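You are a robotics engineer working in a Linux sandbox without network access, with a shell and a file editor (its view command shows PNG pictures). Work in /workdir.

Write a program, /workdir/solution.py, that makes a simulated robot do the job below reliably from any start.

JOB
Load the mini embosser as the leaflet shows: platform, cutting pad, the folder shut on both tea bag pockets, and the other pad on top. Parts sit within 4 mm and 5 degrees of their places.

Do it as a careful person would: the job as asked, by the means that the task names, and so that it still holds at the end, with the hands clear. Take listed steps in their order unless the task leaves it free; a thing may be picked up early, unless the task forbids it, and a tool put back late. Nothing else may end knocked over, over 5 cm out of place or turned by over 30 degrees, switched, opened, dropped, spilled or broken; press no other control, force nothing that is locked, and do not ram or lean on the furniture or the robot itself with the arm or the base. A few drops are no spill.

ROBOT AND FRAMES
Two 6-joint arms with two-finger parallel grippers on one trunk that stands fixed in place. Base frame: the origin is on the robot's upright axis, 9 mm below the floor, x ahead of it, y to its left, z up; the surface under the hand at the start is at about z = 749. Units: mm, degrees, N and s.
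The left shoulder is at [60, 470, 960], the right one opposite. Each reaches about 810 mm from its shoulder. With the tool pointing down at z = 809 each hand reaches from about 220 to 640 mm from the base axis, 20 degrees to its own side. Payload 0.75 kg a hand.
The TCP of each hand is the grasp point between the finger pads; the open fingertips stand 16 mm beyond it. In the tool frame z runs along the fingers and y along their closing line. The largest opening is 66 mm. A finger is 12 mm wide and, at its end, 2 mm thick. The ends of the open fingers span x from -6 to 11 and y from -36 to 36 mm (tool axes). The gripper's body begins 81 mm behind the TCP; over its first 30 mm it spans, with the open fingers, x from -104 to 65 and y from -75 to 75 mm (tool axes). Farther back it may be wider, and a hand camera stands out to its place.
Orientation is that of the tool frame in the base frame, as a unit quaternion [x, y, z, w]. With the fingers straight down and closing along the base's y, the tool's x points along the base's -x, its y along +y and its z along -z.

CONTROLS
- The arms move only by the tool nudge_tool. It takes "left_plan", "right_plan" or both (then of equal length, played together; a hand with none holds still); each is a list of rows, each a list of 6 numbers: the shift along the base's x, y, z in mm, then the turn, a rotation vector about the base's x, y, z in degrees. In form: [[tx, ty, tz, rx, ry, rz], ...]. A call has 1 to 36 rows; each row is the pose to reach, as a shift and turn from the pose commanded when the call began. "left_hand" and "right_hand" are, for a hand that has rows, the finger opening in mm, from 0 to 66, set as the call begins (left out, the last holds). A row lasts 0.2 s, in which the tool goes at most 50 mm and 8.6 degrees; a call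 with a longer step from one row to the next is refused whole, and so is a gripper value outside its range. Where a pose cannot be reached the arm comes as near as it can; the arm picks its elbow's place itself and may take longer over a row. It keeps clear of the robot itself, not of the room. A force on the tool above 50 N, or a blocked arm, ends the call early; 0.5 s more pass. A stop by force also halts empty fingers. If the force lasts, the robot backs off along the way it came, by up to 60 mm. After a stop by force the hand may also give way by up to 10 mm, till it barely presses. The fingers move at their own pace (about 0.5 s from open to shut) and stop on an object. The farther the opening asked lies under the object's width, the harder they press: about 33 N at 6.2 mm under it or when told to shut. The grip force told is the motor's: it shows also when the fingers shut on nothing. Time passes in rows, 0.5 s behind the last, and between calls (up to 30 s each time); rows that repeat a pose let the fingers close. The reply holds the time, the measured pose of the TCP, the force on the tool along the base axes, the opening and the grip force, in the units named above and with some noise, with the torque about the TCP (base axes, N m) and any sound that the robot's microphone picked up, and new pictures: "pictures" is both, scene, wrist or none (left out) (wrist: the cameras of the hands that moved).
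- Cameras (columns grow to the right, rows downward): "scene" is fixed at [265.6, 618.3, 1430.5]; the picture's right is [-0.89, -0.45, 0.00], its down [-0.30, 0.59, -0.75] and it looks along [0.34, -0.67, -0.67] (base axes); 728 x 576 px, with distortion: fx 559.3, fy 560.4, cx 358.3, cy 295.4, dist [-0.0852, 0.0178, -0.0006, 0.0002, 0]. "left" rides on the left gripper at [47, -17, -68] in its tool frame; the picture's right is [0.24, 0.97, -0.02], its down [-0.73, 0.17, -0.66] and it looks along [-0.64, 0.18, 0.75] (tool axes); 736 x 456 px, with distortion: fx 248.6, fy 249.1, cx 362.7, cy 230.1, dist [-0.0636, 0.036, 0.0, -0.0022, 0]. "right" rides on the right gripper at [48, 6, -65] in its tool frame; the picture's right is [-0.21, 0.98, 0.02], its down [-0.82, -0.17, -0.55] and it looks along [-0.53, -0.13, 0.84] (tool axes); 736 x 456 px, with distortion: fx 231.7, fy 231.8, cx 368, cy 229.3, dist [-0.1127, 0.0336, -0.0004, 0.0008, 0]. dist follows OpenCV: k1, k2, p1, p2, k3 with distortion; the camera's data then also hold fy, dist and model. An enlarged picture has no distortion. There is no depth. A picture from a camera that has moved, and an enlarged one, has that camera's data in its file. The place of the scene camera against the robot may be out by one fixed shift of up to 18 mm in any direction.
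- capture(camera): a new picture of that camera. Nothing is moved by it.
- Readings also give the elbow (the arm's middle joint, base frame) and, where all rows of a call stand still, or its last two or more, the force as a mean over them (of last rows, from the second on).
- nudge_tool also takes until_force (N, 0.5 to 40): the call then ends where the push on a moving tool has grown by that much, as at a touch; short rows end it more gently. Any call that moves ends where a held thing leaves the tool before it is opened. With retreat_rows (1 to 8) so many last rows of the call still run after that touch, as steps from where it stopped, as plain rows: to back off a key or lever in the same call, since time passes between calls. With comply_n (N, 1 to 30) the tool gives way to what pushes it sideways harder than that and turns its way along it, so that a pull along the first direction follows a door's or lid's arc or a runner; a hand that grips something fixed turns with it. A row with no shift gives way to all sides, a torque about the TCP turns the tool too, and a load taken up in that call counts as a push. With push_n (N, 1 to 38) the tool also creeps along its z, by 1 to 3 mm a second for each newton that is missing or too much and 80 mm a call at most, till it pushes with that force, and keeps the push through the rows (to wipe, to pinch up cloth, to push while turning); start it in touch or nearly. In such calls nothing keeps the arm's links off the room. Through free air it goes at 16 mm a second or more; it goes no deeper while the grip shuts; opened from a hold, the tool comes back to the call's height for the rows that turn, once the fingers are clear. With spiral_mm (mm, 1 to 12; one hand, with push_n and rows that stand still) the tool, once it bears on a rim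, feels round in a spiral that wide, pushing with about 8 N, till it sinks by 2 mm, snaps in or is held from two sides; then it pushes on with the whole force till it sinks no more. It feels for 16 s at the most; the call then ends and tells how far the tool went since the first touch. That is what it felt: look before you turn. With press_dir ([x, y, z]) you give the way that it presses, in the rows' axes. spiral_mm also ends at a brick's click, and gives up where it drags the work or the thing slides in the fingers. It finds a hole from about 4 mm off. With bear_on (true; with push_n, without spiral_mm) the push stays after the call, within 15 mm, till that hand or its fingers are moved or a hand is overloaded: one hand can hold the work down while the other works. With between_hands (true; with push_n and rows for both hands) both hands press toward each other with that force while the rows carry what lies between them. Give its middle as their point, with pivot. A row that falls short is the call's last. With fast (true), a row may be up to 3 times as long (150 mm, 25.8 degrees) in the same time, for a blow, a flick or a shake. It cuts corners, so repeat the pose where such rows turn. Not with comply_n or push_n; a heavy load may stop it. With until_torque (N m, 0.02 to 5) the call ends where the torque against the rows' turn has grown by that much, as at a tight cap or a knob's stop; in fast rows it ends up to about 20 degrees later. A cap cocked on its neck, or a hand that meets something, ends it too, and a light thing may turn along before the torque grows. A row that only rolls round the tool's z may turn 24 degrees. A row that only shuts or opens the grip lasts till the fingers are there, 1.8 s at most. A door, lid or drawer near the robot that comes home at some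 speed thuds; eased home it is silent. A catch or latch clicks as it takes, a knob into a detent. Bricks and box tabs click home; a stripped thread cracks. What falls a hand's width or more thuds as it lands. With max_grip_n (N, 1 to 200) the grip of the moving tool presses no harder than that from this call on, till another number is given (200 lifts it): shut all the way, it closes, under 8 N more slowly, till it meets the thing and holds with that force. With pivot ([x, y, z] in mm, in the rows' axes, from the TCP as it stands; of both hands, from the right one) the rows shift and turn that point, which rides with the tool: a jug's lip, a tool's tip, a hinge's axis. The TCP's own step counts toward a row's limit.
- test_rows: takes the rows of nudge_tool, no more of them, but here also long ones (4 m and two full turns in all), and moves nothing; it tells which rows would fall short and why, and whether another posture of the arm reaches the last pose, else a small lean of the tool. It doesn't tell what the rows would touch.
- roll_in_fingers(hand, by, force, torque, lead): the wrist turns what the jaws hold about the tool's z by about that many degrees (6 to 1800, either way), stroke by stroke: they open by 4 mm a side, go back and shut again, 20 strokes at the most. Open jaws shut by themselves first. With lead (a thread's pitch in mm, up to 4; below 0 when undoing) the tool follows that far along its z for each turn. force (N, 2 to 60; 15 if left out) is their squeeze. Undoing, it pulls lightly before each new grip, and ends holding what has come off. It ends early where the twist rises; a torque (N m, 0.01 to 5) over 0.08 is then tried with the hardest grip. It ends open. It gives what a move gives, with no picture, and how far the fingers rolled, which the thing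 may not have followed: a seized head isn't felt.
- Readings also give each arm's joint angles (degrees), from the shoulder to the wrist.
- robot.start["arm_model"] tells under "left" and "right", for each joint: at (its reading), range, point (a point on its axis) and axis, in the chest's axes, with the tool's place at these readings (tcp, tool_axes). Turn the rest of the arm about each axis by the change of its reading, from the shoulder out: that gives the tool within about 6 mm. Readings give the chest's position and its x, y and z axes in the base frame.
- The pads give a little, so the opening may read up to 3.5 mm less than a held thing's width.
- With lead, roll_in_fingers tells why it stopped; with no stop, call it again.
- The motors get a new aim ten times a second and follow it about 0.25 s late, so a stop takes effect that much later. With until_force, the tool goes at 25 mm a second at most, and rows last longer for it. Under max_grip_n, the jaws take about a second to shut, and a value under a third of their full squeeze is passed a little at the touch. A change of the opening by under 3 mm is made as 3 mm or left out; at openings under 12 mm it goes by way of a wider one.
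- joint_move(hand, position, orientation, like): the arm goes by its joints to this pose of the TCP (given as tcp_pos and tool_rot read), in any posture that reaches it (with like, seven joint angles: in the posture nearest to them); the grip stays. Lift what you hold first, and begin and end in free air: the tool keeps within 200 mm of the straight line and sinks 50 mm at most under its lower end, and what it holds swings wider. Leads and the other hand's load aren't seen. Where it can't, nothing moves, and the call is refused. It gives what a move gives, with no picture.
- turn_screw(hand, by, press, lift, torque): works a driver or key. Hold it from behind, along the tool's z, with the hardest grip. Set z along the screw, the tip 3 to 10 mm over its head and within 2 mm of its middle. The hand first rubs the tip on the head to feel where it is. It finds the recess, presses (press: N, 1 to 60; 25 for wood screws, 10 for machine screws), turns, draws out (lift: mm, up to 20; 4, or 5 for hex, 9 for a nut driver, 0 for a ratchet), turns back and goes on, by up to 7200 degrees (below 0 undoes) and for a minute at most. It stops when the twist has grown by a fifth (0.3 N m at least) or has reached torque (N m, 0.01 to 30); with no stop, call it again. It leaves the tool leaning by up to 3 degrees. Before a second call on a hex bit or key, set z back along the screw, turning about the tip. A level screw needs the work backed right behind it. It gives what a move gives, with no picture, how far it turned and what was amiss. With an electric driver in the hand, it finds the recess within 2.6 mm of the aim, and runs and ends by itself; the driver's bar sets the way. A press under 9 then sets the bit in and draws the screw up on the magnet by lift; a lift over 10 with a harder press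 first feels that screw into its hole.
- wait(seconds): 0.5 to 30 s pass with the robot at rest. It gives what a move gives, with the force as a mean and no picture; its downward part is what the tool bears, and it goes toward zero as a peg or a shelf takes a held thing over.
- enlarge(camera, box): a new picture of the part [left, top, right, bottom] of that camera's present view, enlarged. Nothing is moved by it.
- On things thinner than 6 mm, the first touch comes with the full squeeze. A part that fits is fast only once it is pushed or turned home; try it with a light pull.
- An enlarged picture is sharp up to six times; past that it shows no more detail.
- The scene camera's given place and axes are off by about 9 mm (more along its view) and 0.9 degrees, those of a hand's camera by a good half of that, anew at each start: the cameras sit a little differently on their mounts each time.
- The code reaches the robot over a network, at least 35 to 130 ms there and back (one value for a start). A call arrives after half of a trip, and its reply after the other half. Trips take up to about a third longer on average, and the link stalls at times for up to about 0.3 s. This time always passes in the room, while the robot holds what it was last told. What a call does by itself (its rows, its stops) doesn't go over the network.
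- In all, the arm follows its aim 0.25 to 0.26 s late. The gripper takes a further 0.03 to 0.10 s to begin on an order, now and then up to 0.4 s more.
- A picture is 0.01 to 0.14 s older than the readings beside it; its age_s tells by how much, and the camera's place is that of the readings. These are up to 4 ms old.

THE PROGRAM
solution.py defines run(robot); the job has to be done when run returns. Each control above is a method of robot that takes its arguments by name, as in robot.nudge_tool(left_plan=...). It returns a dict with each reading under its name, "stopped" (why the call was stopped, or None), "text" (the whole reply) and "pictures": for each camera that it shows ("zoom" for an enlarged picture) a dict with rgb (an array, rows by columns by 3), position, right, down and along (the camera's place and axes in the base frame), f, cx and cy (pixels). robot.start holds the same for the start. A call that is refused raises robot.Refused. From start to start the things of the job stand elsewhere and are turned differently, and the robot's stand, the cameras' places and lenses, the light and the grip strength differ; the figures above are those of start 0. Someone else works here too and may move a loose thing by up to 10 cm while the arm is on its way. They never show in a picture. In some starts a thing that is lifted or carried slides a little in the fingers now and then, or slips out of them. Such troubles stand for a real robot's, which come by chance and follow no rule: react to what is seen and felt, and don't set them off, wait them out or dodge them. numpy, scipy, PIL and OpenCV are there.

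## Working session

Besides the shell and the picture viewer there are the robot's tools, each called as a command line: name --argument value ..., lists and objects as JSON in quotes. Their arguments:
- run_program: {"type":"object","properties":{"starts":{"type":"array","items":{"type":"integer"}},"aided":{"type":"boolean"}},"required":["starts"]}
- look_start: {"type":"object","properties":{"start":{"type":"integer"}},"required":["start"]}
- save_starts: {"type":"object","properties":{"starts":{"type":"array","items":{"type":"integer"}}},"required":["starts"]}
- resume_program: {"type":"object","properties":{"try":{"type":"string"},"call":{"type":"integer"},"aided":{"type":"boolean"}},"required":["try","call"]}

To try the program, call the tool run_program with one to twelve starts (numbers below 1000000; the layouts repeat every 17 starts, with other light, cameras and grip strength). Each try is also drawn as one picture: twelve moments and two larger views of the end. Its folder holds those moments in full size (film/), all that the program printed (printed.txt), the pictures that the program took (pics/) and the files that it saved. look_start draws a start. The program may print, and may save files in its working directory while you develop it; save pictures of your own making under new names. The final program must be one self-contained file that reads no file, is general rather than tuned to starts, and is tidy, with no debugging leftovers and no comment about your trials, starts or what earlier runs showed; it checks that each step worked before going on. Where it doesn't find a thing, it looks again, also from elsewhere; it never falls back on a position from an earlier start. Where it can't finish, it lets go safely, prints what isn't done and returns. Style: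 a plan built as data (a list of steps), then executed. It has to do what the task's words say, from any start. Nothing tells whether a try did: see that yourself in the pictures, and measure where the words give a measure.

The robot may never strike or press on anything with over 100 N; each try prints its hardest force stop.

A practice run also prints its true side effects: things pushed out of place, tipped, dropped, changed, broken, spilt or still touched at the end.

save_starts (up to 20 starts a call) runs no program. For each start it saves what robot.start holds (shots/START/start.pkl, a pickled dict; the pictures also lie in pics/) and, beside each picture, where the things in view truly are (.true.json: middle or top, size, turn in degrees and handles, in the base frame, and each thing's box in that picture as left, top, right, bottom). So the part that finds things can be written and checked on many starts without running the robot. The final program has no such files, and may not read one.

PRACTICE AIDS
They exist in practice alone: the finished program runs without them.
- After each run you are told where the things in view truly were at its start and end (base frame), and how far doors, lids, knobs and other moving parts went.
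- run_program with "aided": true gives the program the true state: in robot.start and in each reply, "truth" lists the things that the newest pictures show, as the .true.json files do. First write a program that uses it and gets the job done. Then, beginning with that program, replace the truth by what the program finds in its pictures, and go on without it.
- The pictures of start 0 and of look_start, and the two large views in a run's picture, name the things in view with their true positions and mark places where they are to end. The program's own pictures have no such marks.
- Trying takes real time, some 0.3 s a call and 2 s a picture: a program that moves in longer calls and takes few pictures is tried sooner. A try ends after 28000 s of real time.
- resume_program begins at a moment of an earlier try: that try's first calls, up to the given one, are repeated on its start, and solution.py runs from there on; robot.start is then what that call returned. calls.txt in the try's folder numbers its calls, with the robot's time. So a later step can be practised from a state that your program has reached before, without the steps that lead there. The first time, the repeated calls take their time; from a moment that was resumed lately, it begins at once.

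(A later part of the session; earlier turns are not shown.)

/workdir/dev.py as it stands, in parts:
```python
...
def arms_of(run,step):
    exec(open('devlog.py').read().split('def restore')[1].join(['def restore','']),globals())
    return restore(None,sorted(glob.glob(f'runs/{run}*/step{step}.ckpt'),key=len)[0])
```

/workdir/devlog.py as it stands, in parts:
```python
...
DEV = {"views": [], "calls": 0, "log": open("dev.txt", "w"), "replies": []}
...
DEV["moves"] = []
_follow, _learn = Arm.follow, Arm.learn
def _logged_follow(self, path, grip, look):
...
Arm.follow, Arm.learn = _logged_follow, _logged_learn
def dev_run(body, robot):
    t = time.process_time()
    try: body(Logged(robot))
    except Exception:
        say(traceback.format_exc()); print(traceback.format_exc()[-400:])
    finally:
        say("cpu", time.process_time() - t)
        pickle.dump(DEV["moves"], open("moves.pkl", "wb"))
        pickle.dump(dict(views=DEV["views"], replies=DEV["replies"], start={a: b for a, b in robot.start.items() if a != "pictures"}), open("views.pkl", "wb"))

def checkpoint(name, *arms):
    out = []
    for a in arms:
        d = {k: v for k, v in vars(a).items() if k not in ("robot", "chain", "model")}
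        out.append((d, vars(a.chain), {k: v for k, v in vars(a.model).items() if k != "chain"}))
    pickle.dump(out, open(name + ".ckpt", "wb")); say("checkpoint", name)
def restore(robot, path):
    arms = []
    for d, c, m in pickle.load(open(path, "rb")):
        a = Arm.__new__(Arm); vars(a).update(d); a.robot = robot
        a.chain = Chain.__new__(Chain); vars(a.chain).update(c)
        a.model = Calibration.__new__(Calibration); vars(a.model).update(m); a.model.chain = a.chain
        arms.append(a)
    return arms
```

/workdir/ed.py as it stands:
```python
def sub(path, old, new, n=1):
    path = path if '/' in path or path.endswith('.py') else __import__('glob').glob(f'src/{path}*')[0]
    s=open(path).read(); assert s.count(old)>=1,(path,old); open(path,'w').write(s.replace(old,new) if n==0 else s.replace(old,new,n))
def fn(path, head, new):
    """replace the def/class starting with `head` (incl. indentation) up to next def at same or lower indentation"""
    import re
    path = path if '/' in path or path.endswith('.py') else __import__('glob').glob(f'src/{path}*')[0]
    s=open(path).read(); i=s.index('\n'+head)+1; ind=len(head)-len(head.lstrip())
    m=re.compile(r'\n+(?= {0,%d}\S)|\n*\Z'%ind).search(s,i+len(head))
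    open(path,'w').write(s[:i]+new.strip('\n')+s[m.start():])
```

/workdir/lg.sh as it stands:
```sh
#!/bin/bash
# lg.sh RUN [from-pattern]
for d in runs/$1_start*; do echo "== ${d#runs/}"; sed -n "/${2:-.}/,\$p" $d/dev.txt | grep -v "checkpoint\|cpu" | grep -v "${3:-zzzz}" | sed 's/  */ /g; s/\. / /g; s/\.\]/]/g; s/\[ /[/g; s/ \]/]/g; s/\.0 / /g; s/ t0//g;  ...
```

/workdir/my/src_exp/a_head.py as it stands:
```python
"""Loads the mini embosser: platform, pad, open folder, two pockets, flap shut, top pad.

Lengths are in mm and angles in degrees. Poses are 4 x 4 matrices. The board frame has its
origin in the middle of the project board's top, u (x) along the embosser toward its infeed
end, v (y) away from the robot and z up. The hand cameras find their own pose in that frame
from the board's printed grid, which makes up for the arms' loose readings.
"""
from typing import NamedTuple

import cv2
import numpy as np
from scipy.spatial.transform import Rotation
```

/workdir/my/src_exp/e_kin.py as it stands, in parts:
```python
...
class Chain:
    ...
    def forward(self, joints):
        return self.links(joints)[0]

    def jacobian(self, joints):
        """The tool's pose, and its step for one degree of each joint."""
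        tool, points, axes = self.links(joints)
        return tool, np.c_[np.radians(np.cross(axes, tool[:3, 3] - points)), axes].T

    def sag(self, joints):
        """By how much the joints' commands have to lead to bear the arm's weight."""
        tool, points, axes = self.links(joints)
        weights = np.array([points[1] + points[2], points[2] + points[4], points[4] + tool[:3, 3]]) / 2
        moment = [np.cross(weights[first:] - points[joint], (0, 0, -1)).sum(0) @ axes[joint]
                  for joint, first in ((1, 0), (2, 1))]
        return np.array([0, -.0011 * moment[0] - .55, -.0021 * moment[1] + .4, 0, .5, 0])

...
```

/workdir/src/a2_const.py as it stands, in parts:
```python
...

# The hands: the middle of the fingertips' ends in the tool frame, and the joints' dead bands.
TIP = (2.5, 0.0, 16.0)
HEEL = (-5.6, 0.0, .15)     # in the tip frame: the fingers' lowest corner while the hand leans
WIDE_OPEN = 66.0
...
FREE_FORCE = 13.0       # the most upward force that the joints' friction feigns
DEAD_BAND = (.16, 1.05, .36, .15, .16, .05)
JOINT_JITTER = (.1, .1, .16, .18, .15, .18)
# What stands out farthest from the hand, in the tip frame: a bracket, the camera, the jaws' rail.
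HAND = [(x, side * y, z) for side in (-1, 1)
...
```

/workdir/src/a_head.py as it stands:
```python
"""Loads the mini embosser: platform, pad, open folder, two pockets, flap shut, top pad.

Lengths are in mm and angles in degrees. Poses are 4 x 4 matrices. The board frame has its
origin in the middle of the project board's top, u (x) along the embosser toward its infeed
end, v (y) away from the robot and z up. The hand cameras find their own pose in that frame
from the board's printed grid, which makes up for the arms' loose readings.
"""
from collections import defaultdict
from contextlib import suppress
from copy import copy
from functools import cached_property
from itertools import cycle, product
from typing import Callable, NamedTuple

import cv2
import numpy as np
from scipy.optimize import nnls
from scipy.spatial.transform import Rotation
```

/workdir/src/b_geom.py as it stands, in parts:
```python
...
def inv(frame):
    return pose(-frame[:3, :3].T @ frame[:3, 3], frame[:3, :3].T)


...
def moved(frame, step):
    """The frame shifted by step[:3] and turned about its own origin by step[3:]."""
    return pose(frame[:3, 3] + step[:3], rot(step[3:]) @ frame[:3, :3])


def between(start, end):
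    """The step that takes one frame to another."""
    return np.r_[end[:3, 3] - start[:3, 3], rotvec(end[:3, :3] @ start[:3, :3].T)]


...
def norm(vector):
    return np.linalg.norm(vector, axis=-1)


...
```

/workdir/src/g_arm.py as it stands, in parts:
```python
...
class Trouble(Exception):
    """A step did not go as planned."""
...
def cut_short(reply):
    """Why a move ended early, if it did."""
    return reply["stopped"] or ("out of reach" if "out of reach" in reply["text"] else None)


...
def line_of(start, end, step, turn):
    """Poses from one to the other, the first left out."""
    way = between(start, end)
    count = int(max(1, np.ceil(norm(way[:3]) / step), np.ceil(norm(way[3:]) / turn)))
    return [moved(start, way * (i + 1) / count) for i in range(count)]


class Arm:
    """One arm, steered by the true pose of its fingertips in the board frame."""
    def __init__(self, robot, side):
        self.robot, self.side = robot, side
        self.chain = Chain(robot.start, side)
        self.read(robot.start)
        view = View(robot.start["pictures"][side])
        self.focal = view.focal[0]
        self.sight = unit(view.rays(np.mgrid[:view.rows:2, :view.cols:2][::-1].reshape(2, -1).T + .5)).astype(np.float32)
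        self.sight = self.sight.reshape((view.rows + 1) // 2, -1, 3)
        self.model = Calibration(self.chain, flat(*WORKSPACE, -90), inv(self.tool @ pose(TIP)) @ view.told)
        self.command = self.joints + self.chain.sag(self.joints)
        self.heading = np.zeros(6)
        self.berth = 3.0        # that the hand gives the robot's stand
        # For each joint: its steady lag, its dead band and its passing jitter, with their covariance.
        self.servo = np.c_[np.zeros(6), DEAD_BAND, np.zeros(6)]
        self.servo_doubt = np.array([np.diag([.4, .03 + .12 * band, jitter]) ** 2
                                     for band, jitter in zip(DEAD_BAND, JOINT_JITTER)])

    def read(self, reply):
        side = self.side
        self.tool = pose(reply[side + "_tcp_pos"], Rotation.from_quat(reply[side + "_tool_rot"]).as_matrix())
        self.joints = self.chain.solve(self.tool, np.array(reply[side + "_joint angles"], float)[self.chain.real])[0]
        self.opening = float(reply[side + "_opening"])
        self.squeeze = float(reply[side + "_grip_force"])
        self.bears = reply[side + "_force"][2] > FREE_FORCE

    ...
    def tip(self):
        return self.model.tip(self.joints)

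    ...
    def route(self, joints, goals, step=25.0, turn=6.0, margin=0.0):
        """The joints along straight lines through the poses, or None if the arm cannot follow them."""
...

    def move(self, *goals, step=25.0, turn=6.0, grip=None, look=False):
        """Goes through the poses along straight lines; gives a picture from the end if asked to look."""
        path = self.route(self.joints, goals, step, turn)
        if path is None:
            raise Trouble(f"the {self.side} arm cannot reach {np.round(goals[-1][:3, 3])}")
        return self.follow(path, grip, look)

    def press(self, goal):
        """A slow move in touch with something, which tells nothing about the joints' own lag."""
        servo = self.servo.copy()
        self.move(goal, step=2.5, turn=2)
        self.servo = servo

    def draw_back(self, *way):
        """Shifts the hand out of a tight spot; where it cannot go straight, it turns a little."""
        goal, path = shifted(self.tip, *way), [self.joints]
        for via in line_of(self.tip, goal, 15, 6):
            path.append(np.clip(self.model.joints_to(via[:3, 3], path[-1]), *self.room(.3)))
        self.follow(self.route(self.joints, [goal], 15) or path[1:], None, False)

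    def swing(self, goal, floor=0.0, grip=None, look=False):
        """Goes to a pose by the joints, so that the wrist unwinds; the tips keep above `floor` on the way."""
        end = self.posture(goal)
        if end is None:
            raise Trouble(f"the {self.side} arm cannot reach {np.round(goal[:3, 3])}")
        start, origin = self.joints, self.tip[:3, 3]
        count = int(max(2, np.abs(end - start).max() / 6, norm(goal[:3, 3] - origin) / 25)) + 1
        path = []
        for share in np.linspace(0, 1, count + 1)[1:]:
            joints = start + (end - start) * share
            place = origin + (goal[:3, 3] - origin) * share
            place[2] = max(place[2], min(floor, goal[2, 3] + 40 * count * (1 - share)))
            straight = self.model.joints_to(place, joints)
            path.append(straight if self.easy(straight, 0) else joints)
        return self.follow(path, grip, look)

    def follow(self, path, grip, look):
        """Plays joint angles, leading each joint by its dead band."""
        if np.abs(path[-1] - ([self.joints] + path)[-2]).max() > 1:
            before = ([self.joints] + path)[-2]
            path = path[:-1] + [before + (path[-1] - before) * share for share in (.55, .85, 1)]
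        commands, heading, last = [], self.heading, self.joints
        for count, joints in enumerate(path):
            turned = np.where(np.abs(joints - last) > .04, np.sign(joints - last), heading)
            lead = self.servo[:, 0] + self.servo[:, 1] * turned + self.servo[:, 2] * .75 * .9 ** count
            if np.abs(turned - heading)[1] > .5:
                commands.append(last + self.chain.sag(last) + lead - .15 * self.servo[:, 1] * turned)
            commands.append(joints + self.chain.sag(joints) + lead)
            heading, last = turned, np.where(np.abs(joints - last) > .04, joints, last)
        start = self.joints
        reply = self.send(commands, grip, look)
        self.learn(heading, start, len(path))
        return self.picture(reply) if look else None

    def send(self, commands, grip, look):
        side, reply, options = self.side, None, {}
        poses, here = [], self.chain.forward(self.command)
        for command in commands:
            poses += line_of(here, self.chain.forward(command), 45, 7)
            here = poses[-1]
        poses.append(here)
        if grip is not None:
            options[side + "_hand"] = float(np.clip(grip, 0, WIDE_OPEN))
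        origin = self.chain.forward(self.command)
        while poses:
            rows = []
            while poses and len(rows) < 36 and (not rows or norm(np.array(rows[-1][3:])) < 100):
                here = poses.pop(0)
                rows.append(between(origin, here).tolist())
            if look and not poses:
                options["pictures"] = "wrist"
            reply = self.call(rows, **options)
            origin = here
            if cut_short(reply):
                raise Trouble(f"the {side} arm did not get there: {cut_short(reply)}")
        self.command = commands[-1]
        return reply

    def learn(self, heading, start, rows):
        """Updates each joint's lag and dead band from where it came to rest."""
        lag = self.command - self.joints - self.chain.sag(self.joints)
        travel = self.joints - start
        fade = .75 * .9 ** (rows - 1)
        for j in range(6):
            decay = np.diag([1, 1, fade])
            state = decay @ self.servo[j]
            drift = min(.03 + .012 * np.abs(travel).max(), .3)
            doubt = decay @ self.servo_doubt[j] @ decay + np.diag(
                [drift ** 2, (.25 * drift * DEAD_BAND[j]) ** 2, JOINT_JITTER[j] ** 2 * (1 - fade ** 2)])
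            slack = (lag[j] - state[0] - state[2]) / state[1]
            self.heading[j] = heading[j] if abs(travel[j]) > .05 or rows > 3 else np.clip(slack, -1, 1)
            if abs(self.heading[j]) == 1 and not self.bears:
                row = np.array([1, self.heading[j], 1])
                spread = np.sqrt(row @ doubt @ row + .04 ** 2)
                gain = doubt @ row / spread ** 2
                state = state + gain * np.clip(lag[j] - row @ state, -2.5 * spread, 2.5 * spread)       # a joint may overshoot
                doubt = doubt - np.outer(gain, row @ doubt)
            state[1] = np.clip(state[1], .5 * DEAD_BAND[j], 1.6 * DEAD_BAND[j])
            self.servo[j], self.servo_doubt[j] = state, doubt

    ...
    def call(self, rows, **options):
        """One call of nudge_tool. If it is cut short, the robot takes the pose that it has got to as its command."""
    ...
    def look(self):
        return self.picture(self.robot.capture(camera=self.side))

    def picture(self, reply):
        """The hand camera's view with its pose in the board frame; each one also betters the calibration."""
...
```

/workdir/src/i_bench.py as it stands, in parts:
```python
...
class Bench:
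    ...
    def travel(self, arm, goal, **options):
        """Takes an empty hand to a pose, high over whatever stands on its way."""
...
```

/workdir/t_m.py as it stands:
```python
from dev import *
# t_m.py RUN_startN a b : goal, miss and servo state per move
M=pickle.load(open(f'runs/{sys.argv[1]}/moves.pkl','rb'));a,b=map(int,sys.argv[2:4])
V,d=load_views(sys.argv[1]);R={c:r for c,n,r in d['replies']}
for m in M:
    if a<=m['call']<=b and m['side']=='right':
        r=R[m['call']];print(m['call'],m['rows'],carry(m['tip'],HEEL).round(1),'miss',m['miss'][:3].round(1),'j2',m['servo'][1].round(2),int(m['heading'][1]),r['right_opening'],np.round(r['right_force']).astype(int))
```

```bash
cd /workdir && cp -r src bak/src100 && python3 - <<'E'
from ed import *
sub('a2', """DEAD_BAND = (.16, 1.05, .36, .15, .16, .05)
JOINT_JITTER = (.1, .1, .16, .18, .15, .18)
""", """DEAD_BAND = np.array((.15, 1.09, .38, .11, .19, .11))       # of each joint
JITTER = np.array((.5, .5, .8, .17, .17, .17))      # of the pose that a hand comes to
""")
sub('a2', "# The hands: the middle of the fingertips' ends in the tool frame, and the joints' dead bands.\nTIP = (2.5, 0.0, 16.0)", "# The hands.\nTIP = (2.5, 0.0, 16.0)      # in the tool frame: the middle of the fingertips' ends")
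open('src/e_kin.py','a').write('''

class Servo:
    """Learns what pose has to be commanded for the soft joints to come to given angles.

    Its numbers, six of each: the joints' lags, their dead bands, a steady offset of the pose and a passing one.
    A joint's heading, from -1 to 1, tells where the command stands in its dead band.
    """

    def __init__(self, chain):
        self.chain, self.heading = chain, np.zeros(6)
        self.numbers = np.r_[np.zeros(6), DEAD_BAND, np.zeros(12)]
        self.covariance = np.diag(np.r_[.15 + .3 * DEAD_BAND, .02 + .12 * DEAD_BAND, JITTER, JITTER] ** 2)

    @staticmethod
    def fading(rows):
        """What is left of the passing offset after a call of so many rows."""
        return .68 * .91 ** rows if rows else 1.0

    def command(self, joints, heading=0.0, rows=0):
        lag, band, steady, passing = self.numbers.reshape(4, 6)
        led = self.chain.forward(joints + self.chain.sag(joints) + lag + band * heading)
        return moved(led, steady + passing * self.fading(rows))

    def restart(self, joints):
        """The command, as far as it is known, of an arm that holds the pose that it happens to have."""
        self.heading = np.zeros(6)
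        self.covariance[12:18, 12:18] += np.diag(8 * JITTER) ** 2
        return self.command(joints)

    def learn(self, command, joints, travel, heading, rows, free):
        """Updates the headings after a move and, if the hand touches nothing, the numbers."""
        fade, far = np.repeat([1, 1, 1, self.fading(rows)], 6), np.sqrt(np.abs(travel[:5]).max())
        drift = np.r_[(.008 + .002 * far) * (.5 + DEAD_BAND), .005 * far * DEAD_BAND, .25 * JITTER,
                      np.sqrt(1 - fade[-1] ** 2) * JITTER]
        self.numbers = self.numbers * fade
        self.covariance = self.covariance * np.outer(fade, fade) + np.diag(drift ** 2)
        per_step, band = np.linalg.inv(self.chain.jacobian(joints)[1]), self.numbers[6:12]
        lead = per_step @ between(self.command(joints), command)
        self.heading = np.where((np.abs(travel) > .05) | (rows > 3), heading, np.clip(lead / band, -1, 1))
        taut = np.abs(self.heading) == 1
        if free and taut.any():
            slope, miss = np.c_[np.eye(6), np.diag(self.heading), per_step, per_step][taut], (lead - band * self.heading)[taut]
            weight = np.linalg.inv(slope @ self.covariance @ slope.T + np.diag(.03 + .05 * DEAD_BAND[taut]) ** 2)
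            gain = self.covariance @ slope.T @ weight / max(1, np.sqrt(miss @ weight @ miss / (4 * taut.sum())))
            self.numbers = self.numbers + gain @ miss
            self.covariance = self.covariance - gain @ slope @ self.covariance
''')
s=open('src/g_arm.py').read()
a=s.index("        self.command = self.joints + self.chain.sag(self.joints)\n");b=s.index("\n    def read(")
s=s[:a]+"""        self.servo = Servo(self.chain)
        self.command = self.servo.restart(self.joints)
        self.berth = 3.0        # that the hand gives the robot's stand
"""+s[b:]
open('src/g_arm.py','w').write(s)
fn('g_','    def move(','''
    def move(self, *goals, step=25.0, turn=6.0, **options):
        """Goes through the poses along straight lines."""
        path = self.route(self.joints, goals, step, turn)
        if path is None:
            raise Trouble(f"the {self.side} arm cannot reach {np.round(goals[-1][:3, 3])}")
        return self.follow(path, **options)
''')
fn('g_','    def press(','''
    def press(self, goal):
        """A slow move in touch with something."""
        self.move(goal, step=2.5, turn=2, touching=True)
''')
sub('g_',"or path[1:], None, False)","or path[1:])")
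sub('g_',"def swing(self, goal, floor=0.0, grip=None, look=False):","def swing(self, goal, floor=0.0, **options):")
sub('g_',"        return self.follow(path, grip, look)","        return self.follow(path, **options)")
fn('g_','    def follow(','''
    def follow(self, path, grip=None, look=False, touching=False):
        """Plays joint angles, leading each joint by its dead band; gives a picture from the end if asked to look."""
        before = ([self.joints] + path)[-2]
        if np.abs(path[-1] - before).max() > 1:
            path = path[:-1] + [before + (path[-1] - before) * share for share in (.55, .85, 1)]
        commands, heading, start, last = [], self.servo.heading, self.joints, self.joints
        for rows, joints in enumerate(path, 1):
            moving = np.abs(joints - last) > .04
            was, heading = heading, np.where(moving, np.sign(joints - last), heading)
            if abs(heading[1] - was[1]) > .5:
                commands.append(self.servo.command(last, .85 * heading, rows))
            commands.append(self.servo.command(joints, heading, rows))
            last = np.where(moving, joints, last)
        reply = self.send(commands, grip, look)
        self.servo.learn(self.command, self.joints, self.joints - start, heading, len(path), not (touching or self.bears))
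        return self.picture(reply) if look else None
''')
fn('g_','    def send(','''
    def send(self, commands, grip, look):
        """Commands these poses in as few calls as the robot allows."""
        reply, poses, options = None, [self.command], {}
        for command in commands:
            poses += line_of(poses[-1], command, 45, 7)
        poses = poses[1:] + poses[-1:]
        if grip is not None:
            options[self.side + "_hand"] = float(np.clip(grip, 0, WIDE_OPEN))
        while poses:
            rows = []
            while poses and len(rows) < 36 and (not rows or norm(np.array(rows[-1][3:])) < 100):
                rows.append(between(self.command, poses.pop(0)).tolist())
            if look and not poses:
                options["pictures"] = "wrist"
            reply = self.call(rows, **options)
            if cut_short(reply):
                raise Trouble(f"the {self.side} arm did not get there: {cut_short(reply)}")
        return reply
''')
fn('g_','    def learn(','@@')
sub('g_','@@\n\n','')
sub('g_',"""        if cut_short(reply):
            self.berth += 3 * (not reply["stopped"])
            self.command = self.joints + self.chain.sag(self.joints) + self.servo[:, 0]
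            self.servo_doubt[:, 0, 0] += 1
            self.heading = np.zeros(6)
""","""        self.command = moved(self.command, np.array(rows[-1]))
        if cut_short(reply):
            self.berth += 3 * (not reply["stopped"])
            self.command = self.servo.restart(self.joints)
""")
s=open('devlog.py').read()
a=s.index('_follow, _learn');b=s.index('def dev_run')
s=s[:a]+'''_follow = Arm.follow
def _logged_follow(self, path, **k):
    start = self.joints; r = _follow(self, path, **k)
    DEV["moves"].append(dict(call=DEV["calls"], side=self.side, start=start, path=np.array(path), got=self.joints, command=self.command,
        heading=self.servo.heading.copy(), servo=self.servo.numbers.copy(), rows=len(path), miss=between(self.model.tip(path[-1]), self.tip), tip=self.tip, touching=k.get("touching")))
    return r
Arm.follow = _logged_follow
'''+s[b:]
s=s.replace('if k not in ("robot", "chain", "model")}','if k not in ("robot", "chain", "model", "servo")}; d["servo_"] = {k: v for k, v in vars(a.servo).items() if k != "chain"}')
s=s.replace("        arms.append(a)\n","        if 'servo_' in d: a.servo = Servo(a.chain); vars(a.servo).update(d['servo_'])\n        arms.append(a)\n")
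open('devlog.py','w').write(s)
sub('t_m.py',"'j2',m['servo'][1].round(2)","'j2',m['servo'][[1,7,14,20]].round(1)")
E
grep -n "self.heading\|\.command\b" src/[g-l]*.py | grep -v "servo.command\|self.command" ; grep -n "def rot\b\|def rot(\|def rotvec" -A3 src/b_geom.py | head -12; ./build.sh devlog.py devrun.py
```

```text
4:def rot(vector):
5-    """Rotation matrix of a rotation vector in degrees."""
6-    return cv2.Rodrigues(np.radians(np.asarray(vector, float)))[0]
7-
--
9:def rotvec(matrix):
10-    return np.degrees(Rotation.from_matrix(matrix[:3, :3]).as_rotvec())
11-
12-
```

run_program --starts '[133]' --aided true

```text
start 133: the program ran to its end; ended at 577 s after 250 calls; force stops 0; side effects: none; picture: runs/101_start133/film.png
truly, at the start (base frame, mm): mini platform middle [557.0, -350.0, 751.0], turned 80.0 degrees; mini cutting pad middle [452.0, -316.0, 756.0], turned -97.0 degrees; mini embossing folder middle [378.0, 143.0, 757.0], turned 99.0 degrees; small tea bag pocket middle [370.0, -11.0, 755.0], turned -91.0 degrees; small tea bag pocket middle [358.0, -126.0, 755.0], turned -99.0 degrees; mini cutting pad middle [350.0, -306.0, 756.0], turned -95.0 degrees; mini folder flap middle [322.0, 134.0, 757.0], turned to 180.0 degrees (shut 0.0, open 180.0); mini crank middle [535.0, -11.0, 810.0], turned to -0.0 degrees (shut 0.0, open 360.0); mini embosser middle [553.0, -43.0, 793.0], turned -96.0 degrees; mini roller middle [555.0, -20.0, 763.0], turned to -0.0 degrees (shut 0.0, open 360.0); grey project board middle [472.0, -97.0, 744.0], turned -96.0 degrees
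truly, at the end (base frame, mm): mini platform middle [545.0, -120.0, 781.0], turned -96.0 degrees; mini cutting pad middle [545.0, -119.0, 789.0], turned -96.0 degrees; mini embossing folder middle [543.0, -119.0, 792.0], turned -97.0 degrees; small tea bag pocket middle [548.0, -88.0, 793.0], turned -93.0 degrees; small tea bag pocket middle [541.0, -150.0, 793.0], turned -97.0 degrees; mini cutting pad middle [545.0, -120.0, 798.0], turned -96.0 degrees; mini folder flap middle [543.0, -119.0, 795.0], turned to -0.0 degrees (shut 0.0, open 180.0); grey project board middle [472.0, -97.0, 744.0], turned -96.0 degrees; mini crank middle [535.0, -11.0, 810.0], turned to -0.2 degrees (shut 0.0, open 360.0); mini embosser middle [553.0, -42.0, 793.0], turned -96.0 degrees; leaflet middle [757.0, -172.0, 865.0], turned -98.0 degrees
truly, parts that move: mini folder flap turns from 0 (shut) to 180 (open) degrees: 180 at the start, -0 to 180 on the way, -0 at the end; mini crank turns from 0 (shut) to 360 (open) degrees: -0 at the start, -0.2 to -0 on the way, -0.2 at the end; mini roller turns from 0 (shut) to 360 (open) degrees: -0 at the start, -0.2 to -0 on the way, -0.2 at the end
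```

```bash
cd /workdir && cat build.sh && wc -l src/*.py solution.py && ls runs | tail -8 && cat lq.sh
```

```text
#!/bin/bash
# usage: build.sh [extra files] ; concatenates src + extras into solution.py
cd /workdir; cat src/a_head.py $(LC_ALL=C ls src/*.py | grep -v a_head) "$@" > solution.py; python3 -m py_compile solution.py
    42 src/a2_const.py
    19 src/a_head.py
   100 src/b_geom.py
    94 src/c_view.py
    67 src/d2_edges.py
   196 src/d_grid.py
   101 src/e_kin.py
   111 src/f_calib.py
   251 src/g_arm.py
   330 src/h_parts.py
   201 src/i_bench.py
   344 src/j_carry.py
   182 src/k_folder.py
   229 src/l_plan.py
  2389 solution.py
  4656 total
096_start138
096_start139
097_start130
098_start130
099_start133
099_start163
100_start163
101_start133
#!/bin/bash
# very compact log
./lg.sh $1 "${2:-.}" "pinch \|hand \[\|took\|scooped\|measured \[\|heard: thud\|CHECK [a-z]* None" | sed 's/CHECK //; s/ T\[[^]]* 7[6-9]\] t/ f/; s/stopped in row [0-9]* //; s/; the commanded.*//; s/ [45][0-9]\.[0-9]\]/]/; s/ [345][0-9]\]/]/g; s/PRINT [^:]*: /P /' | cut -c1-90 | tr '\n' '|' | sed 's/==/\n==/g'; echo
```

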